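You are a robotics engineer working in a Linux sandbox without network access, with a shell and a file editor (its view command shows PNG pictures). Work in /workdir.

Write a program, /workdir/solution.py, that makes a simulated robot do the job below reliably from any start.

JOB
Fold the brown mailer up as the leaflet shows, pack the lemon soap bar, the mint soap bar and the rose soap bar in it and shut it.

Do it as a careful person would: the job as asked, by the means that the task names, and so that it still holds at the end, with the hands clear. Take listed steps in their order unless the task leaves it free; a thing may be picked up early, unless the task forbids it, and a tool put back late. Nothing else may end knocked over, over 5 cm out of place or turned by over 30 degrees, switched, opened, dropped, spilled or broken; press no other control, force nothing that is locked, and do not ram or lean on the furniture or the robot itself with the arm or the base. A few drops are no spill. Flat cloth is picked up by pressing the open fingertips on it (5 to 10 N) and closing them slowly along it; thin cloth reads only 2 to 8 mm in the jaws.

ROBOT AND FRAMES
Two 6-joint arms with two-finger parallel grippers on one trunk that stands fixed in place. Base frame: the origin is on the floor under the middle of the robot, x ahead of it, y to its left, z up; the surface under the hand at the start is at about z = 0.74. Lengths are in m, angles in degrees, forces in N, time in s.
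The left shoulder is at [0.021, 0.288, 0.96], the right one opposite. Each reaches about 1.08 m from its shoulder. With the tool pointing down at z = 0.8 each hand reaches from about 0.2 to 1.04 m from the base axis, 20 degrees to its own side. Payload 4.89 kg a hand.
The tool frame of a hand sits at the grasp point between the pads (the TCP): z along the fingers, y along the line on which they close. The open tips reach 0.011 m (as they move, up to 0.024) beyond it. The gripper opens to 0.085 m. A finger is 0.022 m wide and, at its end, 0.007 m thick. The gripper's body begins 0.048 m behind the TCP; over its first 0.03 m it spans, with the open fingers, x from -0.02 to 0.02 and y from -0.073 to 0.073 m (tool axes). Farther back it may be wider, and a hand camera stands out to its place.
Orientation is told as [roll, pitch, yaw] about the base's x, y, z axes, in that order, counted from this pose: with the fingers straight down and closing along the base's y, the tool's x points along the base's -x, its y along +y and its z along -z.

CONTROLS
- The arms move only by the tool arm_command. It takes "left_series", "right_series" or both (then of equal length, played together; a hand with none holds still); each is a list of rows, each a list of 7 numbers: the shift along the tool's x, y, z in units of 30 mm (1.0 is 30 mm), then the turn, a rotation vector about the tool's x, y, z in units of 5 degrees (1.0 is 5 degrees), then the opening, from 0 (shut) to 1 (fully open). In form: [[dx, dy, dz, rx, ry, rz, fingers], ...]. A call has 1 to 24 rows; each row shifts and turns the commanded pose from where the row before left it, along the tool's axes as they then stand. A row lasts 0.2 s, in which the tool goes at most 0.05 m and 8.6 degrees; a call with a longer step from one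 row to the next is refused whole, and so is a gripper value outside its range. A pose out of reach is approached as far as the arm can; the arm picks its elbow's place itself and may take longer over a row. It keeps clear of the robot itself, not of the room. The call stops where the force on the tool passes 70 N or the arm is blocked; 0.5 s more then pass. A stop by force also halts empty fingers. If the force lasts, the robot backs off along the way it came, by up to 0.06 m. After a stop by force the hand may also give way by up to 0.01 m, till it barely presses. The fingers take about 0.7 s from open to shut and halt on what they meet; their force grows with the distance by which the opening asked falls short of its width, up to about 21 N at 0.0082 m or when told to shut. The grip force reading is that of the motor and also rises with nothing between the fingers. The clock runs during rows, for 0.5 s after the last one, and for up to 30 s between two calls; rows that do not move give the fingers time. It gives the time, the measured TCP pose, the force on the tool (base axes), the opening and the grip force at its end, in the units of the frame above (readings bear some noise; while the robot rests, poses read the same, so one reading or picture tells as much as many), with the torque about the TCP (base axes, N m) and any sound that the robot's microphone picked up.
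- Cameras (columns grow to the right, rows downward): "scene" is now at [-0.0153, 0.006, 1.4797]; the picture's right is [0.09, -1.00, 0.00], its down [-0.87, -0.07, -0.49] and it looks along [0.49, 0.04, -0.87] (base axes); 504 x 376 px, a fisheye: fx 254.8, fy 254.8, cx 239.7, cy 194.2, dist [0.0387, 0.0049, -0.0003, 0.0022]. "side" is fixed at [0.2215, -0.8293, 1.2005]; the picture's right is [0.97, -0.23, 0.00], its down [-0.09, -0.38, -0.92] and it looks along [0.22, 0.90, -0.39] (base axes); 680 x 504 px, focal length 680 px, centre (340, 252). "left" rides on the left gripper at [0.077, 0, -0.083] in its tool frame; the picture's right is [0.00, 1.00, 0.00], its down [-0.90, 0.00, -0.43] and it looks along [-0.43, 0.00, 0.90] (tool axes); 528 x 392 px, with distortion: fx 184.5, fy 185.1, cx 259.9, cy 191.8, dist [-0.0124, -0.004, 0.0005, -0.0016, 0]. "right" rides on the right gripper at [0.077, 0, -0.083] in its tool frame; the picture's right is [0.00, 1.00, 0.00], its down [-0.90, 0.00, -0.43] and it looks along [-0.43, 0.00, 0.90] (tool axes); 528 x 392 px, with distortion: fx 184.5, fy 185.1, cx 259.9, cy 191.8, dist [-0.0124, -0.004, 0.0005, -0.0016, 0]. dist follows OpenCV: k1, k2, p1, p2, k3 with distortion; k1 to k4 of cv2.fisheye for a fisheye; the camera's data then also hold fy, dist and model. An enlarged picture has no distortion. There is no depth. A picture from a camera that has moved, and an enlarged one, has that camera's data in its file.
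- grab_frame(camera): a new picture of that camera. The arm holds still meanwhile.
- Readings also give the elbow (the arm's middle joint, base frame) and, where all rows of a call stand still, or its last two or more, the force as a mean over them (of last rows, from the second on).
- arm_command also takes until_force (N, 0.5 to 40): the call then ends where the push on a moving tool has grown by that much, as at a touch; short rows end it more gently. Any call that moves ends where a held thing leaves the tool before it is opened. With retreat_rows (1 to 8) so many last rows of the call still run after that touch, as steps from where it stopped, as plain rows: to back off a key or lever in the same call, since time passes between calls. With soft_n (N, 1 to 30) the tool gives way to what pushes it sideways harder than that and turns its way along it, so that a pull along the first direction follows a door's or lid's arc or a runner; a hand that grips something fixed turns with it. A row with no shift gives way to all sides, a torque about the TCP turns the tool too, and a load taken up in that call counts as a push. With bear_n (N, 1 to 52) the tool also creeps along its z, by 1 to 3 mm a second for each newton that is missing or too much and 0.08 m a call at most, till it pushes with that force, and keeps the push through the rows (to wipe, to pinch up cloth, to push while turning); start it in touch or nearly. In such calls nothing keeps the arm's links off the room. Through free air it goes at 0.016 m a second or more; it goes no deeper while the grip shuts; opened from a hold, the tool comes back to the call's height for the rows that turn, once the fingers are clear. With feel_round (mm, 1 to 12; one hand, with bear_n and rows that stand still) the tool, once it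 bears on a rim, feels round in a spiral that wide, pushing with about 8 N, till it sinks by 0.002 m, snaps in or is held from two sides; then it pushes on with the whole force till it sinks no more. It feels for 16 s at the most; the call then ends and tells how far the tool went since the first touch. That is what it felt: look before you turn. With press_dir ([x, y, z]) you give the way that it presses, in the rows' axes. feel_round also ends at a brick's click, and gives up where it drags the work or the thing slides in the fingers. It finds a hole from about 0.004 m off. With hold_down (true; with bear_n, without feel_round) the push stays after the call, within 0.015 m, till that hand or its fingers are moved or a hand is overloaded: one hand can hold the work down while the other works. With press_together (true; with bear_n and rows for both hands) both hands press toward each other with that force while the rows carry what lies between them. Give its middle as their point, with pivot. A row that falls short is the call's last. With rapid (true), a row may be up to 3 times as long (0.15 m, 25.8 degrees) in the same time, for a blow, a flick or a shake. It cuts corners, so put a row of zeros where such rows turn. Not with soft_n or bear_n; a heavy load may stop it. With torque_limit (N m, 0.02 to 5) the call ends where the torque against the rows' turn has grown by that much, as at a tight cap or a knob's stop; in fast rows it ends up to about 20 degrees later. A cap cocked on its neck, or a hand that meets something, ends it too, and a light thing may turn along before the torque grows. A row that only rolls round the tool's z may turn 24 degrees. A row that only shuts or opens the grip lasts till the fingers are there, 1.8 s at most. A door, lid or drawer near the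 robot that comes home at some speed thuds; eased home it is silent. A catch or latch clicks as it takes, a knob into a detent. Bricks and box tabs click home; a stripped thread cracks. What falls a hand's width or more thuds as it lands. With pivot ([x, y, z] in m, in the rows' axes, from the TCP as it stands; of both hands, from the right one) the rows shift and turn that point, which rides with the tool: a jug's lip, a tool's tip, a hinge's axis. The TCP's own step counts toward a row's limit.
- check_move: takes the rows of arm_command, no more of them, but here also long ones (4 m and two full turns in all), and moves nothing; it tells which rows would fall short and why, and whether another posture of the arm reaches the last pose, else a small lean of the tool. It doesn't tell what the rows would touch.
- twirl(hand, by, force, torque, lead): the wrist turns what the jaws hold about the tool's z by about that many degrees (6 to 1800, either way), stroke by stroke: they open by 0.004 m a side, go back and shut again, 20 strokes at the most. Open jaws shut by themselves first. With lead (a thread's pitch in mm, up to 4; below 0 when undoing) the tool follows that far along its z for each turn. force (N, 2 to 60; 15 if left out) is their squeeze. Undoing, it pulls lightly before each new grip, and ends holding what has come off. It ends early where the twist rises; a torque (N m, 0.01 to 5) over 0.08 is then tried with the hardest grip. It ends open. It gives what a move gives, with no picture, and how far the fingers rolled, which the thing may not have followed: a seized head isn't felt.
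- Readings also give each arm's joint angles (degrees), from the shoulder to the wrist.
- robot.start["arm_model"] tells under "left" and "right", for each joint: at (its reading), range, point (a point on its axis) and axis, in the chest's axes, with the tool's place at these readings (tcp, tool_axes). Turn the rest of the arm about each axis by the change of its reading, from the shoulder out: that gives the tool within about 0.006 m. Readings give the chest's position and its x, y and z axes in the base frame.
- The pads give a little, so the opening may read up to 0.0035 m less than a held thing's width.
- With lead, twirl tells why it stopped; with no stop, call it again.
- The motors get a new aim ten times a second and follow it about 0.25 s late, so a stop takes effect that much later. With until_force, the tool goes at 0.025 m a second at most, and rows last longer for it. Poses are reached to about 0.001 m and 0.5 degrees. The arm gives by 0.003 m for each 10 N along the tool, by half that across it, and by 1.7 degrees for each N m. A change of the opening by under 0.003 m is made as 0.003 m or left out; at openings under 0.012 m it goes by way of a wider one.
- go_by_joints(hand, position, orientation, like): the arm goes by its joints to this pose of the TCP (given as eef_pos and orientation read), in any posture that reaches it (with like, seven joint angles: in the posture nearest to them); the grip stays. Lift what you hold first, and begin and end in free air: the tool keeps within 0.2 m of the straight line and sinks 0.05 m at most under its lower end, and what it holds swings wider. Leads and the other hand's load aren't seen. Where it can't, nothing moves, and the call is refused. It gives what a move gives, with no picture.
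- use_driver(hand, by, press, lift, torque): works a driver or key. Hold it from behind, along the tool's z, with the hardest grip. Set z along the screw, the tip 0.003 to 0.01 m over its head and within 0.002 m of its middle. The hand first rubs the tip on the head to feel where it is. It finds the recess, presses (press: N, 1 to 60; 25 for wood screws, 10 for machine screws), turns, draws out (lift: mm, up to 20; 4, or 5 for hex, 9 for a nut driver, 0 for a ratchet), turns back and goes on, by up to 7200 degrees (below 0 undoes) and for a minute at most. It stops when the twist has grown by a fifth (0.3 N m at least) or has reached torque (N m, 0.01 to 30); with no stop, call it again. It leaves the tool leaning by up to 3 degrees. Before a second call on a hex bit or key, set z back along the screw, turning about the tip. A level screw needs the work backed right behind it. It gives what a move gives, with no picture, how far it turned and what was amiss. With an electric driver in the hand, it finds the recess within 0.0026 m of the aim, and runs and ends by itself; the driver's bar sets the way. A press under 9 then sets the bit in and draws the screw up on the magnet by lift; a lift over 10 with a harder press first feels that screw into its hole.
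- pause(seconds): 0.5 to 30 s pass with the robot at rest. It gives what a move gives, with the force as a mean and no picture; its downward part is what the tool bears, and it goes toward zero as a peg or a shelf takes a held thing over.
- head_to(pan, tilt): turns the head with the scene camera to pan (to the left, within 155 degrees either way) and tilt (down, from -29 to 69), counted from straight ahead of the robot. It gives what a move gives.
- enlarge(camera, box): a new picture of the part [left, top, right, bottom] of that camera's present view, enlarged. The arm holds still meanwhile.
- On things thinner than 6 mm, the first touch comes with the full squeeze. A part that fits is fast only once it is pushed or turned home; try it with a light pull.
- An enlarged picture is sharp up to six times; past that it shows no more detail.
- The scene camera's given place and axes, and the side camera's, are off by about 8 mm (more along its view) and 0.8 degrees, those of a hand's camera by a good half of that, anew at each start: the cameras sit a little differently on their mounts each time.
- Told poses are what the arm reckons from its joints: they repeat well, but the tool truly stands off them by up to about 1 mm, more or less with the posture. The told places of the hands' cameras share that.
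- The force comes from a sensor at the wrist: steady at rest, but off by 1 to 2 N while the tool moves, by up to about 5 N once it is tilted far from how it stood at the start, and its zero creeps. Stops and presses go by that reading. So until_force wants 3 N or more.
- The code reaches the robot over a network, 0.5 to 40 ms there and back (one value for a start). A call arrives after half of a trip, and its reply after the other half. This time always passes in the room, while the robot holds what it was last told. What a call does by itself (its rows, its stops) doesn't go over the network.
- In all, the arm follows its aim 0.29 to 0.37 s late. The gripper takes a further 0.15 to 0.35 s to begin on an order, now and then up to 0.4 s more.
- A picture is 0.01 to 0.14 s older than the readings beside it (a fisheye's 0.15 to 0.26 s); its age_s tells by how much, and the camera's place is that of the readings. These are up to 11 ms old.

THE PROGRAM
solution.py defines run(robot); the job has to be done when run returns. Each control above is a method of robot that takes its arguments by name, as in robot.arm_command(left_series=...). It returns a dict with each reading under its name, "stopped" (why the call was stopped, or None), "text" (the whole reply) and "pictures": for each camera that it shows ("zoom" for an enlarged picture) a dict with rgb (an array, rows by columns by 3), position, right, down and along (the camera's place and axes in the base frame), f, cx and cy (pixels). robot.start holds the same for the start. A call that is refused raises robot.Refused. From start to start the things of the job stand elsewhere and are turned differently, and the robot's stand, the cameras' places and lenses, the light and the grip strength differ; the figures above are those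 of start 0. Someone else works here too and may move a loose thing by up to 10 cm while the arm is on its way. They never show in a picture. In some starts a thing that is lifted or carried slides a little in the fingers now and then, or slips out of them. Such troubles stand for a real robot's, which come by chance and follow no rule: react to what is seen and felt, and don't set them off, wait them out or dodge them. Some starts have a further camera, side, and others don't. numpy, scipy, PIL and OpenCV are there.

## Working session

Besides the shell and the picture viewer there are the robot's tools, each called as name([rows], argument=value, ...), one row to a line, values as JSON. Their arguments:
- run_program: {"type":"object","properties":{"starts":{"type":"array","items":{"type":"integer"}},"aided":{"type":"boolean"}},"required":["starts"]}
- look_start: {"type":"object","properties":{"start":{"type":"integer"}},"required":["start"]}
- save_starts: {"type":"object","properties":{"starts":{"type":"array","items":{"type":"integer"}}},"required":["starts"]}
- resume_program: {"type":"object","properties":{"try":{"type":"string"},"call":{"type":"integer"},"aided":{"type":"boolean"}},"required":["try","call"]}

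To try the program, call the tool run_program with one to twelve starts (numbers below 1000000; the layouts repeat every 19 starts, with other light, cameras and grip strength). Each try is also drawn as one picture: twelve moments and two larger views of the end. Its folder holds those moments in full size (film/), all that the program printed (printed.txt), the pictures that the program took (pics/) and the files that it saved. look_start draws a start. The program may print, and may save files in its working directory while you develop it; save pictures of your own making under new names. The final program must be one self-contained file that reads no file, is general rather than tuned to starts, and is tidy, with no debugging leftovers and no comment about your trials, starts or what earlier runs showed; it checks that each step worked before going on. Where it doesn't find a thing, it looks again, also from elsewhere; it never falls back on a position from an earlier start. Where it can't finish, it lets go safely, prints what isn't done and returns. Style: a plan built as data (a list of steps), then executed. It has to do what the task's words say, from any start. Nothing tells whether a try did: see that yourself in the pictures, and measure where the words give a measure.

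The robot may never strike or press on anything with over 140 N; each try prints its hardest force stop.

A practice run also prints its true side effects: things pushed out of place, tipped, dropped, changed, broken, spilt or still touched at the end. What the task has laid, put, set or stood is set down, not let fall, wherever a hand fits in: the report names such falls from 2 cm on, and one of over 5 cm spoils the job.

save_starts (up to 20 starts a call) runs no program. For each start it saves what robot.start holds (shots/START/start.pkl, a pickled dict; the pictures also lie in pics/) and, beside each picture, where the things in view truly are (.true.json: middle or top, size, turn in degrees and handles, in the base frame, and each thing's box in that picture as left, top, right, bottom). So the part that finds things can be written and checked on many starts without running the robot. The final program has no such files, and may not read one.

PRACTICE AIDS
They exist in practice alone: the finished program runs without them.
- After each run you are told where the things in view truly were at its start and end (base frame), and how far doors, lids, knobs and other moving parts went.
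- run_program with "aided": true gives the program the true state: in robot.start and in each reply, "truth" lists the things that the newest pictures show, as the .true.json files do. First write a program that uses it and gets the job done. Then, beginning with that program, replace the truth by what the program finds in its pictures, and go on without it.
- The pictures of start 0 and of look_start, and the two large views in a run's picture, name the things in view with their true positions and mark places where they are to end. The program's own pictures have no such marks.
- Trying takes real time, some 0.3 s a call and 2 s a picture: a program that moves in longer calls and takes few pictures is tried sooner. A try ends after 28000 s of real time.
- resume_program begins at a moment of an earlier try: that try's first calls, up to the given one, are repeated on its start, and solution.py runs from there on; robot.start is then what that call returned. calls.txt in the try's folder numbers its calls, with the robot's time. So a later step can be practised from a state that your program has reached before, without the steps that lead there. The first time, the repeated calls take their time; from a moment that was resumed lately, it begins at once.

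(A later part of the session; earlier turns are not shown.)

```bash
cd /workdir && cat src/h_pack.py src/i_shut.py src/j_plan.py dev/shim.py
```

```text
# ---------------------------------------------------------------- packing

GRIP_HEIGHT, OPEN, SQUEEZE, LOOSE = 8, 64, 34, 47
SAFE_HEIGHT = 260

# The folded mailer with its lid up, as blocks in its own frame, and the hand as balls (x, y, height over the tips, radius).
MAILER_BLOCKS = [((-95, -54, 0), (95, 54, 66)), ((-137, 48, 64), (137, 58, 150)), ((-83, 45, 64), (83, 60, 222))]
HAND_BALLS = np.array([(0, y * sign, height, radius) for y, height, radius in ((30, 12, 13), (42, 50, 17), (50, 90, 20)) for sign in (-1, 1)]
                      + [(0, 0, 120, 42), (0, 0, 190, 45), (76, 0, 122, 34), (-34, 0, 122, 30)], float)


def bar_pose(frame, u, v, w, width):
    """The hand over a bar, leaning so as to clear the standing lid when the bar lies in the mailer."""
    return frame.pose(u, v, w, width, lean_v=-10)


def tightness(job, way):
    """How close the hand comes to the mailer and the clutter on a way."""
    poses = [pose for a, b in zip(way, way[1:]) for pose in between(a, b, 6)]
    balls = np.array([pose.tip + (HAND_BALLS[:, :3] * [1, 1, -1]) @ pose.R.T for pose in poses])
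    local, radii = job.frame.local(balls), HAND_BALLS[:, 3]
    from_mailer = np.min([box_distance(local, *block) for block in MAILER_BLOCKS], axis=0)
    low = np.where(local[..., 2] - radii < 100, .3, .03)
    return shortfall(from_mailer - radii, 18).sum() + (low * np.maximum(0, 8 + radii - job.clutter.distance(balls)) ** 2).sum()


def plan_carry(job, bar):
    """Choose the hand, which way round it takes the bar, and a way, low where it can be, to the mailer's side."""
    u, v, _ = job.frame.local(bar.origin)
    side, plans = 1 if u > 0 else -1, []
    for yaw in (bar.yaw % 180 - 360, bar.yaw % 180 - 180, bar.yaw % 180):
        if abs(yaw + 90) > 150:
            continue
        grasp = Frame(*bar.origin[:2], job.frame.origin[2], yaw)
        for lane, w, turn_first in grid_of([abs(u), 220, 260], [36, 85, SAFE_HEIGHT], [0, 1]):
            corner = job.frame.point(side * lane, v)
            way = [bar_pose(grasp, 0, 0, SAFE_HEIGHT, OPEN), bar_pose(grasp, 0, 0, GRIP_HEIGHT, OPEN), bar_pose(grasp, 0, 0, w, SQUEEZE),
                   bar_pose(Frame(*corner, job.frame.yaw if turn_first else yaw), 0, 0, w, SQUEEZE),
                   bar_pose(job.frame, side * max(min(lane, 260), 185), min(v, -15), w, SQUEEZE),
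                   bar_pose(job.frame, side * 165, -15, max(w, 86), SQUEEZE)]
            plans.append((tightness(job, way) + 3 * w + .5 * abs(yaw + 90) + .3 * abs(lane - abs(u)), grasp, way[2:]))
    return side, *min(plans, key=lambda plan: plan[0])[1:]


def bar_in(job, picture, name, centre, distance):
    strength, bar = search_bar(picture, name, centre, distance, 1. if distance < 130 else 2.)
    return bar if strength > BAR_SEEN else None


def find_bar(job, name):
    """Look for a bar with the scene camera, and then from the hands, all over the bench."""
    job.bars.pop(name, None)
    see_bars(job)
    for side, u, v in [(side, u, v) for u, v in ((190, 190), (260, 20), (0, 190)) for side in HAND]:
        if name not in job.bars:
            picture = job.view_from(side, (u, v - 30, SAFE_HEIGHT, 0, 0, 0, 0))
            bar = bar_in(job, picture, name, job.frame.point(side * u, v, BAR_HEIGHT), 200)
            job.bars.update({name: bar} if bar else {})
    if name not in job.bars:
        raise Trouble(f'the {name} bar is not in sight')


def hover_over(job, name):
    """Bring a hand over the bar, following it if it has been moved; returns the plan for carrying it."""
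    for _ in range(4):
        if name not in job.bars:
            find_bar(job, name)
        believed = job.bars.pop(name)
        side, grasp, _ = plan_carry(job, believed)
        job.arms.move({side: [bar_pose(grasp, 0, 0, w, OPEN) for w in (SAFE_HEIGHT, 80)]})
        bar = bar_in(job, job.grab(HAND[side]), name, believed.origin, 110)
        if bar:
            job.bars[name] = bar
            plan = plan_carry(job, bar)
            if plan[0] == side and np.linalg.norm(bar.origin - believed.origin) < 20 and abs(plan[1].yaw - grasp.yaw) < 20:
                return plan
        job.arms.move({side: [bar_pose(grasp, 0, 0, SAFE_HEIGHT, OPEN), PARKED[side]]})
    raise Trouble(f'the {name} bar is not where it was seen')


def pack_bar(job, name, slot):
    """Lay a bar in the left (-1), middle (0) or right (1) third of the mailer."""
    def inside(u, w, width):
        return bar_pose(job.frame, u, 4, w, width)

    side, grasp, way = hover_over(job, name)
    job.arms.move({side: [bar_pose(grasp, 0, 0, 34, OPEN)]})
    if job.arms.move({side: [bar_pose(grasp, 0, 0, GRIP_HEIGHT, OPEN)]}, guard=6):
        raise Trouble(f'the fingers do not get round the {name} bar')
    gripped = bar_pose(grasp, 0, 0, GRIP_HEIGHT, BAR_WIDTH)
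    job.arms.move({side: [gripped._replace(width=width) for width in (55, 44)] + [gripped._replace(width=SQUEEZE)] * 4})
    if abs(job.arms.measured(side).width - BAR_WIDTH) > 4:
        raise Trouble(f'the {name} bar is not between the fingers')

    # The hand is too wide to reach the outer places: those bars are set down near the middle and pushed across.
    u = 26 * slot
    del job.bars[name]
    job.arms.move({side: way + [inside(u, 86, SQUEEZE), inside(u, 32, SQUEEZE)]}, carrying=True)
    job.arms.move({side: [inside(u, 8.5 if slot else 14, SQUEEZE)]}, guard=5, carrying=True)
    w = job.frame.local(job.arms.measured(side).tip)[2]
    job.arms.move({side: [inside(u, w, LOOSE)] * 4 + [inside(u, 34, LOOSE)]})
    if slot:
        job.arms.move({side: [inside(10 * slot, 34, 25)] + [inside(-10 * slot, 34, 0)] * 2
                       + [inside(u * slot, 12.5, 0) for u in (-10, -2, 6, 14, 19, 22)] + [inside(16 * slot, 14, 0), inside(16 * slot, 40, 0)]})
    job.arms.move({side: [inside(10 * side, 110, 30)]})
    picture = job.grab(HAND[side])
    job.go(side, [(200, -30, 200, 0)])
    bar = bar_in(job, picture, name, job.frame.point(0, 0, CARD + BAR_HEIGHT), 80)
    if not bar or abs(job.frame.local(bar.origin)[0] - 52 * slot) > 12:
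        raise Trouble(f'the {name} bar does not lie in its place')


# ---------------------------------------------------------------- wings, tuck flap and lid

ON_WALL = Hold([(180, -40, 170, 0, 45, 8, 0), (112, -22, 110, 0, 90, 15, 0), (102, -22, 88, 0, 90, 15, 0)],
               (97, -22, 65.5, 0, 90, 15, 0), 8)
LID_HINGE, LID_LENGTH = np.array([52.7, 64.15]), 99.7


def pad_offset(angle):
    """How far behind a bent panel a fingertip must aim for its pad to touch it."""
    return np.interp(angle, [0, 45, 80, 100], [12.5, 8, 7, 0])


def fold_wing(job, side):
    """One finger sweeps the wing round while the other backs the lid."""
    def key(angle, along=38, backing=None):
        c, s = cos_sin(angle)
        u, v = 87.8 + along * c + CARD / 2 * s, 53 - along * s + CARD / 2 * c + pad_offset(angle)
        width = 47 if backing is None else backing - v
        return u, v + width / 2, 108, width, -90, 60, 0

    u, v, *rest = key(0)
    job.hold(-side, ON_WALL)
    job.go(side, [(200, 0, 190, 47, 0, 10, 0), (190, 60, 190, 47, -90, 35, 0), (165, v + 12, 135, *rest[1:]), (u, v + 10, *rest)])
    for keys in ([key(angle) for angle in (0, 15, 30, 45, 60, 75, 90, 100)], [key(112, 40, 58), key(124, 40, 56)],
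                 [key(135, 40, 55)] + [key(150, 40, 55)] * 3):
        job.go(side, keys, step=10)
    job.arms.wait(CREASING_TIME)
    job.go(side, [key(130, 40, 57), key(112, 40, 59), key(100), key(85), key(70), (150, 50, 125, *rest[1:]),
                  (190, 40, 190, 30, -60, 30, 0), (200, -20, 180, 0, 0, 10, 0)])
    job.release(-side, ON_WALL)


def along_lid(start, angle, distance, out=0.):
    """From a point (v, w), a distance along a panel tipped forward by an angle, and `out` from its outer face's side."""
    c, s = cos_sin(angle)
    return start + distance * np.array([-s, c]) + out * np.array([c, s])


def on_flap(lid, flap, along, out=0.):
    return along_lid(along_lid(LID_HINGE, lid, LID_LENGTH), lid + flap, along, out)


def crease_flap(job, side):
    def clamp(lid, flap, width, along=20):
        return -20, *on_flap(lid, flap, along), width, 90, 0, -(lid + flap)

    job.hold(-side, ON_WALL)
    job.go(side, [(190, 0, 230, 45, 60, 0, 0), (120, 50, 250, 45, 90, 0, 0), clamp(0, 0, 45, 85), clamp(0, 0, 45, 40),
                  clamp(0, 0, 40), clamp(0, 0, 15)] + [clamp(0, 0, 0)] * 3)
    if not 1.2 < job.arms.measured(side).width < 8:
        raise Trouble('the tuck flap is not between the fingers')
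    job.go(side, [clamp(*angles, 0) for angles in ((-3, 12), (-6, 25), (-9, 38), (-13, 52), (-17, 66), (-21, 79))], step=14)
    job.arms.wait(10)
    job.go(side, [clamp(*angles, 0) for angles in ((-14, 68), (-7, 56), (-2, 45))], step=14)
    job.go(side, [clamp(-2, 45, 30)] * 3 + [clamp(-2, 45, 30, 80), (160, 0, 260, 20, 60, 0, -15)])
    job.release(-side, ON_WALL)


def shut_lid(job, side):
    """With the jaws astride of the lid's front corner, hold the flap in and bring the lid down; then press it home."""
    def corner(lid, flap, along, lean=0., gap=0., width=None):
        across = cos_sin(lean)
        front = on_flap(lid, flap, along, CARD / 2) + across * pad_offset(lid + flap - lean)
        width = width or ((on_flap(lid, flap, 0) - front) @ cos_sin(lid) + CARD / 2) / (across @ cos_sin(lid)) + gap
        return 15, *(front + across * width / 2), width, 90, 0, -lean

    def press(lid, width=56, lean=14, depth=0):
        return 15, *(along_lid(LID_HINGE, lid, 70, CARD / 2 - depth) - cos_sin(lean) * width / 2), width, 90, 0, -lean

    def closing(lid):
        return corner(lid, 119, np.interp(lid, [9, 65], [42, 30]), .3 * lid)

    job.hold(-side, ON_WALL)
    first = corner(-8, 35, 48, width=56)
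    job.go(side, [(170, 0, 262, 45, 60, 0, 0), (15, first[1], 262, 56, 90, 0, 0), first])
    job.go(side, [corner(*angles, 48, width=56) for angles in ((-2, 45), (4, 54), (8, 63), (10, 75), (10, 83), (10, 90))], step=10)
    job.go(side, [corner(9, 101, 45, gap=3), corner(9, 112, 42, 3), corner(9, 119, 42, 3)], step=6)
    job.go(side, [closing(lid) for lid in (15, 21, 28, 35, 42, 49, 55)], step=10)
    job.go(side, [closing(lid) for lid in (58, 60, 63, 65)] + [corner(69, 114, 25, 20), corner(73, 109, 21, 20, gap=2)], step=4)
    job.go(side, [press(lid, width, lean) for lid, width, lean in np.linspace((76, 41, 18), (81, 56, 14), 6) for _ in range(2)], step=3)
    job.go(side, [press(85), press(90)] + [press(90, depth=3)] * 3, step=6)
    jammed = job.force(side)[2] > 9
    job.arms.wait(1 if jammed else CREASING_TIME)
    job.go(side, [press(88), press(80), press(60)], step=10)
    job.go(side, [(60, -40, 200, 56, 70, 0, 0), (200, -30, 200, 20, 20, 0, 0)])
    job.release(-side, ON_WALL)


# ---------------------------------------------------------------- the plan

ATTEMPTS = 3

# `creases` are the angles that the step leaves, its aim first; `views` are hand pictures that help to check them.
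Step = namedtuple('Step', 'name action arguments creases views', defaults=((), None, ()))


def build_plan():
    over_front_ear = (130, 90, 170, 0, 0, 0, 0)
    beside_box = (200, 0, 130, 0, 90, 0, 0)
    plan = [
        Step('find the blank and the bars', survey),
        Step('make room round the blank', make_room),
        Step('fold the front wall up', fold_front_wall, (-1,), {FRONT: 88, **both('front ear', -18)}),
        Step('raise the back wall and the lid', raise_back, (-1,), {BACK: 76, LID: 3}),
        Step('crease the back wall', crease_back_wall, (-1,), {BACK: 88, LID: 1, **both('back ear', -12)}),
    ]
    for side in (-1, 1):
        plan += [
            Step(f'fold the {HAND[side]} back ear in', fold_back_ear, (side,), {part(side, 'back ear'): 87, BACK: 82}),
            Step(f'fold the {HAND[side]} front ear in', fold_front_ear, (side,), {part(side, 'front ear'): 97, FRONT: 79},
                 [(side, over_front_ear)]),
        ]
    plan.append(Step('square the front and back walls', square_walls, (1,), {BACK: 89, FRONT: 89}))
    for side in (1, -1):
        creases = {part(side, name): 90 for name in ('outer wall', 'wall top', 'inner wall', 'front ear', 'back ear')}
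        plan.append(Step(f'fold the {HAND[side]} side wall up and roll it in', fold_side, (side,), creases))
    for name, slot in (('lemon', -1), ('mint', 1), ('rose', 0)):
        plan.append(Step(f'pack the {name} soap bar', pack_bar, (name, slot)))
    for side in (1, -1):
        plan.append(Step(f'fold the {HAND[side]} lid wing in', fold_wing, (side,), {part(side, 'lid wing'): 88}))
    return plan + [
        Step('crease the tuck flap', crease_flap, (-1,), {FLAP: 37}),
        Step('shut the lid', shut_lid, (-1,), {LID: 90, FLAP: 90}, [(-1, beside_box)]),
    ]


def carry_out(job, step):
    """Do a step and check it, trying again where it fails; returns whether it is done."""
    for _ in range(ATTEMPTS):
        try:
            step.action(job, *step.arguments)
            job.park()
            if step.creases:
                job.confirm(step.creases, step.views)
            return True
        except (Trouble, job.robot.Refused) as trouble:
            print(f'Trouble while trying to {step.name}: {trouble}')
            job.recover()
    return False


def run(robot):
    job, plan = Job(robot), build_plan()
    for index, step in enumerate(plan):
        if not carry_out(job, step):
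            print('Not done: ' + '; '.join(step.name for step in plan[index:]) + '.')
            return
    print('The mailer is folded, packed and shut.')


# ================================================================ DEBUG SHIM
import pickle, time, traceback, builtins
np.set_printoptions(precision=1, suppress=True, linewidth=200)
_log = open('log.txt', 'w')
def log(*a): _log.write(' '.join(str(x) for x in a) + '\n'); _log.flush()
def print(*a): builtins.print(*a); log('!!', *a)
PIV = {'left outer wall': (-93, 0), 'right outer wall': (93, 0), 'back wall': (0, 51.7), 'front wall': (0, -51.7)}
CEN = {'left lid wing': (-105.5, 164.2), 'right lid wing': (105.5, 164.2), 'left back ear': (-112.7, 81.5), 'right back ear': (112.7, 81.5), 'left front ear': (-112.7, -81.5), 'right front ear': (112.7, -81.5),
       'left inner wall': (-193.8, 0), 'right inner wall': (193.8, 0), 'left wall top': (-159.7, 0), 'right wall top': (159.7, 0), 'left outer wall': (-124.7, 0), 'right outer wall': (124.7, 0), 'tuck flap': (0, 242.3), 'lid': (0, 164.4), 'back wall': (0, 83.2), 'front wall': (0, -82.5)}
def true_frame(rep):
    A, B = [], []; yaw0 = None
    for t in rep.get('truth') or []:
        n = t['name'][13:]
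        if t['name'] == 'brown mailer': A.append((0, 0)); B.append(t['centre'][:2]); yaw0 = t['yaw']
        if t['name'].startswith('brown mailer '):
            if n in PIV: A.append(PIV[n]); B.append(t['pivot'][:2])
            if n in CEN and t['centre'][2] < .7425: A.append(CEN[n]); B.append(t['centre'][:2])
    if yaw0 is None: return None
    A = np.array(A, float); B = np.array(B) * 1000; a, b_ = A - A.mean(0), B - B.mean(0)
    yaw = np.degrees(np.arctan2((a[:, 0] * b_[:, 1] - a[:, 1] * b_[:, 0]).sum(), (a * b_).sum())) if len(A) > 2 else yaw0
    o = B.mean(0) - rot('z', yaw)[:2, :2] @ A.mean(0)
    return Frame(o[0], o[1], 740, yaw)
_seen, G = {}, {'job': None, 'n': 0, 'rep': {}, 'step': ''}
def off(M, T): d = M.local(T.origin); return np.array([d[0], d[1], (T.yaw - M.yaw + 180) % 360 - 180])
def angles(rep):
    out = []; job = G['job']; T = true_frame(rep)
    if T and job.mailer:
        v = off(job.frame, T)
        if 'M' not in _seen or np.abs((v - _seen['M']) * [1, 1, 2]).max() > .9: out.append('M%.1f,%.1f/%.1f' % tuple(v)); _seen['M'] = v
    for t in rep.get('truth') or []:
        if 'now' in t and 'mailer' in t['name']:
            k = ''.join(w[0] for w in t['name'].split()[2:]).upper()
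            if abs(t['now'] - _seen.get(k, 0)) > 1.9: out.append(k + '=%.0f' % t['now']); _seen[k] = t['now']
        if t['name'].endswith('soap bar') and 'goal' not in t['name'] and job.mailer:
            v = np.r_[np.array(t['centre']) * 1000, t['yaw']]; k = t['name'][:4]
            if k not in _seen or np.abs(v - _seen[k]).max() > 2.5:
                _seen[k] = v; out.append('%s(%.0f,%.0f,%.0f/%.0f%s)' % (k, *job.frame.local(v[:3]), (v[3] - job.frame.yaw + 90) % 180 - 90, '/t%s' % t['tilt'] if t.get('tilt') else ''))
    return ' '.join(sorted(out))
class Spy:
    def __init__(s, robot): s._r = robot; s.start = robot.start; s.Refused = robot.Refused
    def __getattr__(s, name):
        def call(**k):
            r = getattr(s._r, name)(**k); G['n'] += 1; G['rep'] = r
            if name in ('enlarge', 'grab_frame'):
                p = dict(r['pictures']['zoom' if name == 'enlarge' else k['camera']]); job = G['job']
                p.update(camera=k['camera'], tag=G['step'], truth=r.get('truth'), cams={n: dict(vars(c)) for n, c in job.cameras.items()},
                         mailer=job.mailer and (*job.frame.origin, job.frame.yaw, job.mailer.angles))
                pickle.dump(p, open('v%03d.pkl' % G['n'], 'wb'))
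            if r.get('stopped'): log('   (%d %s)' % (G['n'], r['stopped'][:75]))
            for l in r['text'].split('\n'):
                if 'heard' in l or 'out of reach' in l: log('   (%d %s)' % (G['n'], l[:120]))
            return r
        return call
def wrap(cls, name, after):
    f = getattr(cls, name) if cls else globals()[name]
    def g(*a, **k):
        t = time.process_time(); r = f(*a, **k); G['dt'] = time.process_time() - t; after(r, *a, **k); return r
    setattr(cls, name, g) if cls else globals().__setitem__(name, g)
def _moved(r, arms, ways, **k):
    job = G['job']; s = ' %d' % G['n']
    if not job.mailer: return
    for side in ways:
        p = arms.measured(side)
        s += ' %s %.1f,%.1f,%.1f F %.0f,%.0f,%.0f' % (HAND[side][0], *job.frame.local(p.tip), *job.force(side)) + (' w%.1f' % p.width if p.width > 1 else '')
    a = angles(arms.reply)
    if a or r or any(np.abs(job.force(side)).max() > 3.5 or job.frame.local(arms.aim[side].tip)[2] < 100 for side in ways): log(s, '|', a)
wrap(Arms, 'move', _moved)
def _fit(r, pictures, mailer, loose=(), **k):
    T = true_frame(G['rep'])
    log('  fit %d share %.2f at %s' % (G['n'], r[1], place_of(r[0].frame)), 'err %s' % off(r[0].frame, T) if T else '', ' '.join('%s%.0f' % (''.join(w[0] for w in n.split()), r[0].angles[n]) for n in loose), '%.1fs' % G['dt'])
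wrap(None, 'fit', _fit)
wrap(None, 'gauge', lambda r, p, m, name: log('  gauge', name, r, angles(G['rep'])))
def _bar(r, picture, name, centre, distance, cell):
    T = [t for t in G['rep'].get('truth') or [] if t['name'] == name + ' soap bar']
    if r[0] > .1 or distance < 130: log('  bar %d %s %.2f at %s' % (G['n'], name, r[0], np.r_[G['job'].frame.local(r[1].origin)[:2], (r[1].yaw - G['job'].frame.yaw + 90) % 180 - 90]), 'err %s' % np.r_[r[1].origin[:2] - np.array(T[0]['centre'][:2]) * 1000, (r[1].yaw - T[0]['yaw'] + 90) % 180 - 90] if T else '')
wrap(None, 'search_bar', _bar)
wrap(None, 'next_place', lambda r, job: log('  next', r, 'cost now %.0f' % awkwardness(job, place_of(job.frame)), 'z %.1f' % job.frame.origin[2]))
wrap(None, 'plan_carry', lambda r, job, bar: log('  carry', r[0], 'yaw %.0f' % r[1].yaw, [list(map(int, job.frame.local(p.tip))) for p in r[2]], 'tight %.0f' % tightness(job, r[2])))
def state(job):
    F = lambda f: (*map(float, f.origin), float(f.yaw))
    return dict(mailer=(F(job.frame), job.mailer.angles), cams={n: dict(vars(c)) for n, c in job.cameras.items()}, bars={n: F(b) for n, b in job.bars.items()},
                room=np.int8(np.clip(job.clutter.room, -120, 120)), aim={s: tuple(p) for s, p in job.arms.aim.items()},
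                extra={k: v for k, v in vars(job).items() if k not in ('robot', 'arms', 'cameras', 'wide', 'mailer', 'clutter', 'bars')})
def restore(job, S):
    job.mailer = Mailer(Frame(*S['mailer'][0]), S['mailer'][1]); job.bars = {n: Frame(*b) for n, b in S['bars'].items()}
    for n, c in S['cams'].items(): vars(job.cameras[n]).update(c)
    job.clutter = Clutter.__new__(Clutter); job.clutter.room = np.float32(S['room']); job.arms.aim = {s: Pose(*p) for s, p in S['aim'].items()}
    vars(job).update(S.get('extra', {})); job.wide = job.grab('scene')
def run(robot):
    job = G['job'] = Job(Spy(robot)); plan = build_plan(); first = 0
    if RESUME:
        import zlib, base64
        S = pickle.loads(zlib.decompress(base64.b64decode(RESUME))); first, G['n'] = S['index'], S['n']; restore(job, S)
    try:
        if 'before' in globals(): before(job)
        for index, step in list(enumerate(plan))[first:LAST]:
            G['step'] = step.name; log('== %d %s (call %d, %.0f s)' % (index, step.name, G['n'], job.arms.reply['clock']))
            if job.clutter: pickle.dump({**state(job), 'index': index, 'n': G['n']}, open('s%02d.pkl' % index, 'wb'))
            if not carry_out(job, step): print('Not done: ' + step.name); break
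        if 'after' in globals(): after(job)
    except Exception: log(traceback.format_exc()); raise
    log('ALL', ' '.join('%s=%.0f' % (k, v) for k, v in sorted(_seen.items()) if k.isupper() and k != 'M' and abs(v) > .9)); log('END', job.arms.reply['clock'])
```

```bash
cd /workdir && cat src/c_vision.py
```

```text
# ---------------------------------------------------------------- pictures

BAR_WIDTH, BAR_LENGTH, BAR_HEIGHT = 42., 68., 17.
CARD_COLOUR = np.array([.72, .57, .40])
# A sleeve's colour is told by the lesser of two mixes of red, green and blue.
BAR_HUES = {'lemon': ((-1, 2, -1), (1, 0, -1)), 'mint': ((-1, 1, 0), (0, 1.5, -1.5)), 'rose': ((1, -1, 0), (.5, -2, 1.5))}
BAR_SEEN = .07
MOUNT_SPREAD = {'scene': (8, 8, 10, .8, .8, .8), 'left': (4, 4, 5, .5, .5, .5), 'right': (4, 4, 5, .5, .5, .5)}


def unit(vectors):
    return vectors / (np.linalg.norm(vectors, axis=-1, keepdims=True) + 1e-6)


def pick(image, pixels):
    pixels = pixels.astype(np.float32)
    return cv2.remap(image, pixels[..., 0], pixels[..., 1], cv2.INTER_LINEAR)


def silhouette(shape, slabs):
    mask = np.zeros(shape, np.uint8)
    for corners in slabs:
        cv2.fillConvexPoly(mask, cv2.convexHull(np.int32(np.clip(corners, -4000, 4000) * 8)), 1, shift=3)
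    return mask


class Camera:
    """What is learnt about a camera: how it truly sits on its mount and how it shows card and bench."""

    def __init__(self, name):
        self.name = name
        self.error = np.zeros(6)
        self.card = self.bench = None


class Picture:
    def __init__(self, camera, data):
        self.camera, self.data = camera, data
        self.rgb = np.asarray(data['rgb'], np.float32)
        self.shape = self.rgb.shape[:2]
        self.axes = np.array([data['right'], data['down'], data['along']], float)
        self.position = np.array(data['position'], float) * 1000

    def eye(self):
        return self.position + self.camera.error[:3] @ self.axes

    def project(self, points):
        tilt = cv2.Rodrigues(np.radians(self.camera.error[3:]))[0]
        x, y, depth = np.moveaxis((points - self.eye()) @ self.axes.T @ tilt, -1, 0)
        x, y = x / np.maximum(depth, 1), y / np.maximum(depth, 1)
        r, k = np.hypot(x, y) + 1e-9, self.data.get('dist')
        if self.data.get('model') == 'fisheye':
            angle = np.arctan(r)
            x, y = np.array([x, y]) * angle * np.polyval([*k[::-1], 1], angle ** 2) / r
        elif k is not None:
            r2 = np.minimum(r, 2.2) ** 2
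            scale = np.polyval([k[4], k[1], k[0], 1], r2) + 2 * np.clip(k[2] * y + k[3] * x, -.01, .01)
            x, y = x * scale + k[3] * r2, y * scale + k[2] * r2
        f = self.data['f']
        return np.stack([f * x + self.data['cx'], self.data.get('fy', f) * y + self.data['cy']], -1)

    def mask(self, mailer):
        return silhouette(self.shape, [self.project(slab) for slab in mailer.slabs])

    def learn_colours(self, mailer):
        mask, colours = self.mask(mailer), unit(self.rgb)
        lit = self.rgb.mean(2) > .5 * np.median(self.rgb[mask > 0])
        around = cv2.dilate(mask, np.ones((41, 41))) > cv2.dilate(mask, np.ones((15, 15)))
        self.camera.card = unit(np.median(colours[lit & (mask > 0)], axis=0))
        self.camera.bench = unit(np.median(colours[lit & around], axis=0))

    @cached_property
    def classes(self):
        """Masks of the pixels that have the card's colour and the bench's, whatever their shade."""
        smooth = cv2.GaussianBlur(self.rgb, (0, 0), 1)
        card, bench = self.camera.card, self.camera.bench
        tolerance = .45 * np.linalg.norm(card - bench)
        lit = smooth.mean(2) > .25 * np.median(smooth)
        return [np.float32(lit & (np.linalg.norm(unit(smooth) - colour, axis=2) < tolerance)) for colour in (card, bench)]

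    def support(self, mailer):
        """How much more card than bench there is within the mailer's silhouette, in pixels."""
        card, bench = self.classes
        return float(((card - bench) * self.mask(mailer)).sum())

    def edges(self, mailer, reach):
        """Look across the model's silhouette, `reach` pixels either way, for steps from card to bench."""
        points, directions, normals = mailer.rim
        pixels = self.project(points)
        outward = unit(self.project(points + directions) - pixels) @ np.array([[0., 1], [-1, 0]])
        index, outward = np.tile(np.arange(len(points)), 2), np.vstack([outward, -outward])
        face = np.sign(((self.project(points + normals) - pixels)[index] * outward).sum(1)) * CARD / 2
        pixels = self.project(points[index] + normals[index] * face[:, None])
        across = lambda offsets: pixels[:, None] + outward[:, None] * np.array(offsets)[:, None]
        clear = pick(np.float32(1 - self.mask(mailer)), across([2, 4, 7])).min(1) > .5
        index, outward, face, pixels = index[clear], outward[clear], face[clear], pixels[clear]
        if not len(index):
            return Edges(index, face, outward, pixels, 0)

        offsets = np.arange(-reach - 8, reach + 9)
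        line = across(offsets)
        card, bench = (pick(image, line) for image in self.classes)
        not_card = self.camera.bench - self.camera.card * (self.camera.bench @ self.camera.card)
        level = pick(self.rgb, line) @ not_card
        mean = lambda rows, first, last: np.mean([np.roll(rows, -k, axis=1) for k in range(first, last + 1)], axis=0)
        inner, outer = mean(level, -5, -3), mean(level, 3, 4)
        likely = mean(card, -8, -4) * mean(bench, 3, 6)
        rise = (mean(level, 1, 1) - mean(level, -1, -1)) * (likely > .4) * (abs(offsets) <= reach)
        best = np.argmax(rise * np.exp(-(offsets / (1.5 * reach)) ** 2), axis=1)
        at = np.arange(len(best)), best
        shift = offsets[best] + 2.5 - 5 * (mean(level, -2, 2) - inner)[at] / np.maximum(outer - inner, 1e-6)[at]
        found = (rise[at] > .15 * outer[at]) & (rise[at] > 0) & (abs(shift - offsets[best]) < 2)
        seen = (pick(self.classes[1], across([4, 7])).min(1) > .5) | (pick(self.classes[0], across([4, 7])).min(1) > .5)
        return Edges(index[found], face[found], outward[found], (pixels + outward * shift[:, None])[found], (seen | found).sum())

    def misses(self, mailer, edges):
        """How far the model's silhouette lies from the edges found, in pixels."""
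        points, _, normals = mailer.rim
        pixels = self.project(points[edges.index] + normals[edges.index] * edges.face[:, None])
        return ((pixels - edges.pixels) * edges.outward).sum(1)

    def top_view(self, centre, half, cell):
        """The picture laid on the level plane through `centre`; rows run along x, columns along y."""
        steps = np.arange(-half, half + cell / 2, cell)
        grid = np.stack([*np.meshgrid(steps, steps, indexing='ij'), np.zeros((len(steps),) * 2)], -1) + centre
        return pick(self.rgb, self.project(grid)), grid


Edges = namedtuple('Edges', 'index face outward pixels in_view')


def fit(pictures, mailer, loose=(), cameras=(), reaches=(24, 16, 10, 6, 4, 4)):
    """Fit the mailer's place, its `loose` creases and the mounts of `cameras` to the pictures.

    Returns the mailer and the share of its outline in view that the pictures bear out.
    """
    first = np.concatenate([[*mailer.frame.origin[:2], mailer.frame.yaw], [mailer.angles[name] for name in loose],
                            *[np.zeros(6) for _ in cameras]])
    spread = np.concatenate([[50, 50, 20], [8] * len(loose), *[MOUNT_SPREAD[camera.name] for camera in cameras]])

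    def model(values):
        for camera, error in zip(cameras, values[3 + len(loose):].reshape(-1, 6)):
            camera.error = error
        return Mailer(Frame(*values[:2], mailer.frame.origin[2], values[2]), {**mailer.angles, **dict(zip(loose, values[3:]))})

    def misses(values):
        guess = model(values)
        return np.concatenate([picture.misses(guess, found) for picture, found in zip(pictures, edges)])

    values = first.copy()
    for reach in reaches:
        edges = [picture.edges(model(values), reach) for picture in pictures]
        miss = misses(values)
        slopes = np.array([misses(values + .01 * row) - miss for row in np.eye(len(values))]).T / .01
        step = np.zeros(len(values))
        for scale in (reach, reach / 2, reach / 4, reach / 6):
            weights = slopes.T / (1 + ((miss + slopes @ step) / scale) ** 2) ** 2
            step = np.linalg.solve(weights @ slopes + np.diag(1. / spread ** 2), (first - values) / spread ** 2 - weights @ miss)
        values = values + step
    return model(values), (abs(misses(values)) < 2).sum() / max(60, sum(found.in_view for found in edges))


def gauge(pictures, mailer, name):
    """How far one crease is seen to be bent, up to the angle that it is believed to have, which wins a tie."""
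    believed = mailer.angles[name]
    angles = np.arange(believed, -6, -6)
    support = np.array([sum(picture.support(mailer.folded({name: angle})) for picture in pictures) for angle in angles])
    return angles[np.argmax(support - 2 * abs(angles - believed))]


def best_match(image, grid, templates, method):
    """Slide each of {yaw: template} over a top view; returns the best score and the frame that has it."""
    results = []
    for yaw, template in templates.items():
        _, score, _, (column, row) = cv2.minMaxLoc(cv2.matchTemplate(np.float32(image), np.float32(template), method))
        results.append((score, yaw, row + len(template) // 2, column + len(template) // 2))
    score, yaw, row, column = max(results)
    return score, Frame(*grid[row, column], yaw)


def search_mailer(picture, mailer, distance, turn, cell=4.):
    """Roughly find the mailer's brown silhouette within a distance and a turn of where it is believed to be."""
    origin, eye, size = mailer.frame.origin, picture.eye(), 80
    view, grid = picture.top_view(origin, distance + size * cell, cell)
    brown = np.clip(12 * (view[..., 0] - view[..., 1]) / (view[..., 0] + view[..., 1] + 10), -1, 1)
    templates = {}
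    for yaw in mailer.frame.yaw + np.arange(-turn, turn + 1, 3.):
        slabs = mailer.moved(Frame(*origin, yaw)).slabs
        shadows = [eye + (slab - eye) * (origin[2] - eye[2]) / (slab[:, 2:] - eye[2]) for slab in slabs]
        inside = silhouette((2 * size + 1,) * 2, [(shadow - origin)[:, 1::-1] / cell + size for shadow in shadows])
        band = cv2.dilate(inside, np.ones((13, 13))) - inside
        templates[yaw] = (inside / inside.sum() - band / band.sum()) / 2
    score, frame = best_match(brown, grid, templates, cv2.TM_CCORR)
    return mailer.moved(frame) if score > .35 else None


def search_bar(picture, name, centre, distance, cell):
    """Find the top of a soap bar: two coloured bands with a white label between them and pale ends beyond.

    Returns how clearly the bands stand out, and a frame whose u runs across the bar.
    """
    size = round(42 / cell)
    view, grid = picture.top_view(centre, distance + size * cell, cell)
    view = view * CARD_COLOUR / picture.camera.card
    hue = np.float32(np.clip((view @ np.transpose(BAR_HUES[name])).min(2) / (view.mean(2) + 10), 0, .6))
    steps = (np.arange(6 * size + 3) - 3 * size - 1) * cell / 3
    x, y = np.meshgrid(steps, steps, indexing='ij')

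    def mean_over(patch):
        patch = cv2.resize(np.float32(patch), (2 * size + 1,) * 2, interpolation=cv2.INTER_AREA)
        return cv2.matchTemplate(hue, patch / patch.sum(), cv2.TM_CCORR)

    results = []
    for yaw in np.arange(-180, 0, 3.):
        c, s = cos_sin(yaw)
        u, v = c * x + s * y, c * y - s * x
        sleeve, label = (abs(u) < 21) & (abs(v) < 21), (abs(u) < 18) & (abs(v) < 13)
        bands = np.min([mean_over(sleeve & (v * end > 13) & (u * side > 0)) for side in HAND for end in HAND], axis=0)
        contrast = bands - np.maximum(mean_over(label), mean_over((abs(u) < 18) & (abs(abs(v) - 28) < 5)))
        likeness = mean_over(sleeve & ~label) - mean_over(label | ~sleeve & (abs(u) < 27) & (abs(v) < 28))
        _, best, _, (column, row) = cv2.minMaxLoc(likeness + 5 * np.minimum(contrast, 1.3 * BAR_SEEN))
        results.append((best, contrast[row, column], yaw, row + size, column + size))
    _, contrast, yaw, row, column = max(results)
    return contrast, Frame(*grid[row, column], yaw)
```

```bash
cd /workdir && cut -c1-170 runs/057_start10/log.txt | head -90
```

```text
== 0 find the blank and the bars (call 0, 0 s)
 5 r 0.5,49.6,34.5 F -0,0,0 | M6.7,13.7/-0.6 lemo(-140,295,8/-5) mint(364,158,8/24) rose(182,223,8/27)
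   (6 stopped in row 19 (right hand): the force on the tool changed by as much as)
 6 r 0.2,50.0,2.7 F 0,-0,1 | 
 11 r -61.4,43.9,150.0 F 15,-2,0 | 
  fit 30 share 0.53 at [405.1 160.1 -77.7] err [ 3.6 17.6 -0.8]  0.1s
  fit 30 share 0.88 at [423.5 160.4 -78.6] err [-0.1 -0.4  0.1]  0.5s
  bar 32 lemon 0.20 at [-151.9  279.4   -5.4] err [ 0.5  2.4 -1. ]
  bar 32 mint 0.35 at [354.3 149.1  24.6] err [1.5 1.4 0. ]
  bar 32 rose 0.28 at [170.8 210.5  27.6] err [-0.5  2.4  0. ]
 33 r 470.4,-99.6,208.8 F 0,-0,0 l -156.7,27.6,209.7 F 0,-0,0 | M-0.1,-0.4/0.1
== 1 make room round the blank (call 33, 46 s)
  next [420. 150. -90.] cost now 672 z 740.0
 34 r 195.6,0.1,39.7 F -0,-1,1 l -194.9,-0.6,40.4 F 0,0,0 | 
 35 r 195.4,0.0,11.9 F 0,-0,0 l -195.2,-0.5,12.8 F -0,0,0 | 
 36 r 195.3,0.2,2.6 F 1,-3,17 l -195.1,-0.2,2.5 F -0,-4,19 | 
 37 r 200.1,-40.4,2.6 F -0,6,16 l -182.6,31.4,2.4 F -6,-8,21 | M6.3,-1.0/-7.6
 39 r 469.9,-1.0,209.1 F -0,0,0 l -170.2,0.0,210.0 F -0,1,-0 | M-3.4,3.6/3.4
  fit 40 share 0.98 at [424.3 153.3 -86.7] err [-0.2 -0.6  0.2]  0.1s
  bar 42 lemon 0.20 at [-195.8  255.5    2.7] err [ 1.3  1.3 -1. ]
  bar 42 mint 0.35 at [321.7 196.1  32.7] err [0.3 2.3 0. ]
  bar 42 rose 0.27 at [133.4 232.8  35.7] err [0.3 1.3 0. ]
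  next None cost now 49 z 740.0
 43 r 472.1,-32.1,209.2 F -0,1,0 l -167.0,5.1,210.0 F -0,1,0 | M-0.2,-0.6/0.2
== 2 fold the front wall up (call 43, 65 s)
 44 r -17.8,27.8,34.5 F 0,0,0 | 
 45 r -17.7,28.3,10.9 F -0,-0,1 | 
 46 r -17.8,28.0,5.4 F 6,-9,32 | 
  fit 47 share 0.88 at [424.1 153.8 -86.7] err [ 0.4 -0.4  0. ]  0.1s
 48 l -28.3,-129.0,30.5 F 1,-0,-0 | 
   (49 stopped in row 9 (left hand): the force on the tool passed its limit at 70 )
!! Trouble while trying to fold the front wall up: stopped in row 9 (left hand): the force on the tool passed its limit at 70 N (the readings are from after the stop)
 50 r 12.2,47.2,247.8 F -0,-0,0 | M-0.0,0.8/-0.0
  fit 53 share 0.97 at [425.3 153.9 -86.8] err [ 0.1 -0.2  0.1]  0.1s
 54 r -17.7,27.3,32.7 F 0,-0,0 | M0.0,-0.4/0.0
 55 r -17.8,27.6,9.7 F 0,-0,1 | 
 56 r -17.7,27.5,5.2 F 7,-10,35 | 
  fit 57 share 0.87 at [425.3 154.1 -86.7] err [ 0.2 -0.5 -0.1]  0.1s
 58 l -28.6,-130.0,30.5 F 0,-1,0 | 
   (59 stopped in row 9 (left hand): the force on the tool passed its limit at 70 )
!! Trouble while trying to fold the front wall up: stopped in row 9 (left hand): the force on the tool passed its limit at 70 N (the readings are from after the stop)
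 60 r 9.8,45.5,248.1 F 0,-0,-0 | M0.1,0.6/-0.0
  fit 63 share 0.97 at [426.5 154.2 -86.8] err [-0.  -0.6  0. ]  0.1s
 64 r -19.1,27.1,33.4 F 0,-0,0 | M0.2,-0.6/0.0
 65 r -19.1,27.0,10.8 F 0,0,0 | 
 66 r -19.1,27.0,5.4 F 6,-9,35 | 
  fit 67 share 0.86 at [426.9 154.6 -86.8] err [ 0.6 -1.  -0. ]  0.1s
 68 l -27.9,-130.7,31.0 F 0,-0,-0 | 
   (69 stopped in row 9 (left hand): the force on the tool passed its limit at 70 )
!! Trouble while trying to fold the front wall up: stopped in row 9 (left hand): the force on the tool passed its limit at 70 N (the readings are from after the stop)
  fit 73 share 0.97 at [427.2 154.2 -86.9] err [-0. -1. -0.]  0.1s
!! Not done: fold the front wall up
ALL 
END 144.4
```

```bash
cd /workdir && ls runs/057_start10 runs/057_start10/film | head -70; cat dev/geo.py | head -70; cat dev/ik.py
```

```text
runs/057_start10:
calls.txt
film
film.png
log.txt
pics
printed.txt
s01.pkl
s02.pkl
solution.py
v004.pkl
v010.pkl
v013.pkl
v016.pkl
v020.pkl
v023.pkl
v026.pkl
v029.pkl
v030.pkl
v031.pkl
v032.pkl
v040.pkl
v041.pkl
v042.pkl
v047.pkl
v053.pkl
v057.pkl
v063.pkl
v067.pkl
v073.pkl

runs/057_start10/film:
00_0s.png
01_14s.png
02_28s.png
03_40s.png
04_51s.png
05_65s.png
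06_76s.png
07_92s.png
08_103s.png
09_119s.png
10_136s.png
11_144s.png
"""offline clearance model, mailer frame in mm"""
import numpy as np, cv2
from scipy.spatial.transform import Rotation as Rot
from scipy.spatial import cKDTree
R0 = np.diag([-1., 1., -1.])
def Rax(ax, d): return Rot.from_rotvec(np.array(ax, float) * np.radians(d)).as_matrix()
Rx = lambda d: Rax([1,0,0], d); Ry = lambda d: Rax([0,1,0], d); Rz = lambda d: Rax([0,0,1], d)
def ori(spin=0, lu=0, lv=0): return Ry(lu) @ Rx(-lv) @ Rz(90 + spin) @ R0
def cs(a): return np.cos(np.radians(a)), np.sin(np.radians(a))
def tiplen(w): return 24 - 56.9 + np.sqrt(57.15 ** 2 - (w / 2 - 5.4) ** 2)
def fill(poly, d=2.):
    poly = np.array(poly, np.float32); lo, hi = poly.min(0), poly.max(0)
    P = [(x, y) for x in np.arange(lo[0], hi[0], d) for y in np.arange(lo[1], hi[1], d) if cv2.pointPolygonTest(poly, (float(x), float(y)), False) > 0]
    return np.array(P + list(rim(poly, d)))
def rim(poly, d=2.):
    poly = np.array(poly, float); P = []
    for a, b in zip(poly, np.roll(poly, -1, 0)): P += list(np.linspace(a, b, int(np.linalg.norm(b - a) / d) + 2))
    return np.array(P)
def prism(poly, x0, x1, d=3.):
    f, r = fill(poly, d), rim(poly, d)
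    return np.vstack([np.c_[np.full(len(f), x), f] for x in (x0, x1)] + [np.c_[np.full(len(r), x), r] for x in np.linspace(x0, x1, int((x1 - x0) / d) + 2)])
_c = {}
def gripper(w):
    """parts: points (x, y, h above the tips)"""
    w = round(w)
    if w in _c: return _c[w]
    a = w / 2; t = tiplen(w); k = w / 85; parts = {}
    for n, s in (('+', 1), ('-', -1)):
        S = lambda p: [(s * y, h) for y, h in p]
        parts['pad' + n] = prism(S([(a, 0), (a + 7, 0), (a + 7, 7), (a + 12.5, 8), (a + 13, 38), (a, 38)]), -11, 11, 2.)
        ky, kh = 62 + 8 * k, t + 68 + 14 * k
        parts['link' + n] = np.vstack([prism(S([(a + 2, 38), (a + 13, 38), (a + 27, 46), (ky, kh), (ky - 4, kh + 10), (30, t + 88), (30, t + 74), (ky - 14, kh), (a + 14, 55), (a + 2, 55)]), -13, 13),
                                       prism(S([(a + 1, 42), (a + 12, 42), (19, t + 74), (7, t + 74)]), -20, 20)])
    parts['palm'] = prism([(-42, t + 66), (-20, t + 56), (20, t + 56), (42, t + 66), (42, t + 91), (-42, t + 91)], -20, 20, 4.)
    parts['body'] = np.array([(r * np.cos(q), r * np.sin(q), t + h) for h in range(88, 300, 5) for r in ([38] if h < 200 else [45]) for q in np.arange(0, 6.28, .12)])
    parts['block'] = prism([(-18, t + 76), (18, t + 76), (18, t + 123), (-18, t + 123)], -56, -36, 4.)
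    parts['cam'] = prism([(-24, t + 78), (24, t + 78), (24, t + 115), (-24, t + 115)], 38, 102, 4.)
    _c[w] = parts; return parts
def place(tip, R, w): return {n: np.array(tip) + (P * [1, 1, -1]) @ R.T for n, P in gripper(w).items()}
WING = [(0, 1.6), (10.4, 4), (26.4, 12.8), (42.4, 27.6), (53.6, 43.6), (53.6, 72.8), (0, 93.6)]
def _def():
    D = {'base': (None, None, None, [(-93, -51.7), (93, -51.7), (93, 51.7), (-93, 51.7)])}
    D['FW'] = ('base', (0, -51.7), (0, -1), [(-91.5, -51.7), (91.5, -51.7), (91.5, -114.5), (-91.5, -114.5)])
    D['BW'] = ('base', (0, 51.7), (0, 1), [(-91.5, 51.7), (91.5, 51.7), (91.5, 114.5), (-91.5, 114.5)])
    D['L'] = ('BW', (0, 114.5), (0, 1), [(-83.5, 114.5), (83.5, 114.5), (83.5, 214.2), (-83.5, 214.2)])
    D['TF'] = ('L', (0, 214.2), (0, 1), [(-78.5, 214.2), (78.5, 214.2), (78.5, 255), (72, 267), (60, 272.5), (-60, 272.5), (-72, 267), (-78.5, 255)])
    for n, s in (('R', 1), ('L', -1)):
        for m, t, par in (('B', 1, 'BW'), ('F', -1, 'FW')):
            D[n + m + 'E'] = (par, (s * 90, 0), (s, 0), [(s * u, t * v) for u, v in [(90, 55), (139, 55), (139, 98), (115, 112), (90, 112.5)]])
        D[n + 'LW'] = ('L', (s * 82.3, 0), (s, 0), [(s * (82.3 + a), 114.5 + r) for a, r in WING])
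        D[n + 'OW'] = ('base', (s * 93, 0), (s, 0), [(s * 93, -53.5), (s * 156.3, -53.5), (s * 156.3, 53.5), (s * 93, 53.5)])
        D[n + 'WT'] = (n + 'OW', (s * 156.3, 0), (s, 0), [(s * 156.3, -50), (s * 163.1, -50), (s * 163.1, 50), (s * 156.3, 50)])
        D[n + 'IW'] = (n + 'WT', (s * 163.1, 0), (s, 0), [(s * u, v) for u, v in [(163.1, -49), (226, -46.5), (226, -9.5), (229.5, -9.5), (229.5, 9.5), (226, 9.5), (226, 46.5), (163.1, 49)]])
    return D
DEF = _def(); PTS = {n: np.c_[fill(d[3]), np.full(len(fill(d[3])), 1.35)] for n, d in DEF.items()}
def xf(n, A):
    par, h, d, _ = DEF[n]
    if par is None: return np.eye(3), np.zeros(3)
    Rp, tp = xf(par, A); h = np.array([*h, 1.35]); R = Rax(np.cross([*d, 0], [0, 0, 1]), A.get(n, 0))
    return Rp @ R, Rp @ (h - R @ h) + tp
def card(A): return {n: PTS[n] @ xf(n, A)[0].T + xf(n, A)[1] for n in DEF}
def clear(tip, R, w, A, skip=(), extra=None, show=8):
    C = card(A); C.update(extra or {}); Gp = place(tip, R, w); out = []
    for n, P in C.items():
        T = cKDTree(P); best = min((T.query(Q, distance_upper_bound=40)[0].min() - 1.35, g) for g, Q in Gp.items() if n not in skip and (n, g[:3]) not in skip) if n not in skip else (99, '')
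        if best[0] < show: out.append((best[0], n, best[1]))
    low = min((Q[:, 2].min(), g) for g, Q in Gp.items() if g[:3] != 'pad')
    wc = np.array(tip) - R[:, 2] * (242 + tiplen(w))
    return ' '.join('%s/%s:%.0f' % (n, g, d) for d, n, g in sorted(out)) + ' | low %.0f wc(%.0f,%.0f) k=%.0f' % (low[0], wc[0], wc[1], abs(wc[0]) - .87 * wc[1])
def two(a, b):
import pickle, numpy as np, sys
from scipy.spatial.transform import Rotation as Rot
exec(open('/workdir/dev/a_core.py').read())
AM = pickle.load(open('/workdir/shots/0/start.pkl', 'rb'))['arm_model']
IDX = [0, 1, 3, 4, 5, 6]
def fk(hand, q):
    m = AM[hand]; R = np.eye(3); t = np.zeros(3); P, A = [], []
    for i, a in zip(IDX, q):
        p, ax = np.array(m['point'][i]) * 1000 + [0, 0, 960], np.array(m['axis'][i])
        P.append(R @ p + t); A.append(R @ ax)
        Ri = Rot.from_rotvec(ax * np.radians(a - m['at'][i])).as_matrix()
        t = R @ (p - Ri @ p) + t; R = R @ Ri
    return R @ (np.array(m['tcp']) * 1000 + [0, 0, 960]) + t, R @ np.array(m['tool_axes']).T, np.array(P), np.array(A)
def ik(hand, pose, q):
    q = np.array(q, float); goal = tcp_of(pose)
    for _ in range(60):
        p, R, P, A = fk(hand, q)
        e = np.r_[(goal - p) / 300, Rot.from_matrix(pose.R @ R.T).as_rotvec()]
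        if np.abs(e).max() < 1e-4: break
        J = np.vstack([np.cross(A, p - P).T / 300, A.T])
        q += np.degrees(np.clip(J.T @ np.linalg.solve(J @ J.T + 1e-5 * np.eye(6), e), -.2, .2))
    return q, np.abs(e).max()
def home(hand): return [AM[hand]['at'][i] for i in IDX]
def trace(hand, poses, q=None, show=True):
    q = home(hand) if q is None else q; out = []
    p, R, _, _ = fk(hand, q); a = Pose(p + R[:, 2] * tip_length(poses[0].width), R, poses[0].width)
    for b in poses:
        for c in Arms.between(a, b, 5): q, err = ik(hand, c, q)
        a = b; P = fk(hand, q)[2]; wc = tcp_of(b) - b.R[:, 2] * 242
        out.append((q.copy(), np.hypot(*(wc[:2] - P[0][:2]))))
        if show: print(np.round(q), 'd=%.0f' % out[-1][1], 'wc', np.round(wc), 'w1', np.round(P[3]), '' if err < 1e-3 else 'FAIL')
    return out
```

```bash
cd /workdir && sed -n 46,52p runs/057_start10/calls.txt | cut -c1-600; cat runs/057_start10/printed.txt | cut -c1-300 | head; grep -A12 "== 2 " runs/056_start7/log.txt | cut -c1-150; for s in 13 18 1 6 4; do echo S$s; grep -A9 "== 2 " runs/057_start$s/log.txt | cut -c1-150 | tail -6; done
```

```text
46 72.5 s arm_command
47 72.5 s enlarge
48 76.3 s arm_command
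49 78.4 s arm_command
50 83.2 s arm_command
51 87.8 s arm_command
52 92.1 s arm_command
Trouble while trying to fold the front wall up: stopped in row 9 (left hand): the force on the tool passed its limit at 70 N (the readings are from after the stop)
Trouble while trying to fold the front wall up: stopped in row 9 (left hand): the force on the tool passed its limit at 70 N (the readings are from after the stop)
Trouble while trying to fold the front wall up: stopped in row 9 (left hand): the force on the tool passed its limit at 70 N (the readings are from after the stop)
Not done: fold the front wall up
== 2 fold the front wall up (call 43, 56 s)
 44 r -17.0,27.0,34.7 F -0,1,1 | 
 45 r -17.1,26.7,11.2 F -1,1,1 | 
 46 r -17.0,27.1,4.9 F 4,-8,38 | 
  fit 47 share 0.91 at [372.5 -17.5 -89.1] err [-0.3  0.   0.1]  0.1s
 48 l -28.2,-129.8,32.2 F 0,0,-1 | 
 49 l -27.8,-124.0,1.7 F -0,-10,4 | M-0.5,1.2/0.1
 50 l -28.0,-123.2,6.4 F 1,-6,-1 | FW=4
 51 l -28.5,-112.4,34.8 F -1,-13,3 | FW=32 M-0.7,3.2/-0.1
 52 l -28.3,-128.0,5.7 F 0,0,-0 | FW=12
 53 l -27.9,-21.5,27.6 F -2,-8,15 | FW=144 LFE=-18 RFE=-18
 55 l -150.2,-59.4,171.5 F 1,0,-1 | FW=88 LFE=-13 RFE=-13
  fit 58 share 0.95 at [375.3 -17.2 -89.3] err [ 0.  -0.3  0.1]  0.1s
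S13
  fit 99 share 0.85 at [344.6  39.1 -93.2] err [0.3 0.7 0.1]  0.1s
 100 l -27.7,-130.7,31.3 F -1,-1,0 | 
 101 l -28.2,-124.2,0.2 F -1,-9,2 | M-0.0,1.4/0.0
 102 l -28.1,-123.6,5.3 F -2,-7,-1 | FW=4
 103 l -28.5,-112.8,34.0 F -1,-12,2 | FW=31 M-0.2,3.2/0.0
 104 l -28.1,-129.0,5.3 F -0,-1,1 | FW=12
S18
  fit 56 share 0.89 at [ 357.9  132.3 -106.1] err [-0.3  1.4  0.1]  0.1s
 57 l -28.5,-129.3,30.3 F 0,0,0 | 
   (58 stopped in row 9 (left hand): the force on the tool passed its limit at 70 )
!! Trouble while trying to fold the front wall up: stopped in row 9 (left hand): the force on the tool passed its limit at 70 N (the readings are from
  fit 62 share 0.97 at [ 358.3  132.1 -106.1] err [-0.5  1.4  0.1]  0.1s
 63 r -18.9,27.8,35.0 F -1,0,1 | 
S1
  fit 47 share 0.87 at [ 361.8   27.  -101.1] err [-0.  -0.1  0.1]  0.1s
 48 l -28.1,-128.3,31.5 F 0,0,0 | 
 49 l -28.7,-124.0,0.5 F -0,-13,6 | M-0.5,1.4/0.1
 50 l -29.3,-122.9,4.9 F -0,-10,-0 | FW=4
 51 l -29.2,-112.7,34.5 F -0,-14,4 | FW=32 M-0.9,2.8/-0.1
 52 l -28.3,-127.6,4.7 F 0,0,0 | FW=12
S6
  fit 55 share 0.92 at [338.3 -32.9 -84.4] err [-0.7  0.4 -0.1]  0.1s
 56 l -27.7,-130.8,30.8 F -0,0,1 | 
 57 l -27.1,-124.5,0.6 F -1,-10,7 | 
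 58 l -27.3,-123.5,4.3 F -0,-7,-1 | FW=3 M-0.8,1.9/-0.1
 59 l -27.7,-112.9,33.0 F -1,-12,2 | FW=31 M-0.9,3.8/-0.2
 60 l -27.6,-128.8,3.3 F -1,1,1 | FW=11
S4
  fit 47 share 0.91 at [384.2  69.5 -82.1] err [ 0.7  0.6 -0.1]  0.1s
 48 l -28.4,-129.7,31.3 F -0,0,-0 | 
 49 l -28.2,-123.5,0.2 F -2,-9,5 | M0.4,1.7/-0.0
 50 l -28.1,-122.8,4.5 F -1,-7,-2 | FW=4
 51 l -28.8,-112.2,33.3 F -1,-10,1 | FW=31 M-0.1,4.1/-0.2
 52 l -28.2,-128.0,4.5 F 0,0,-0 | FW=11
```

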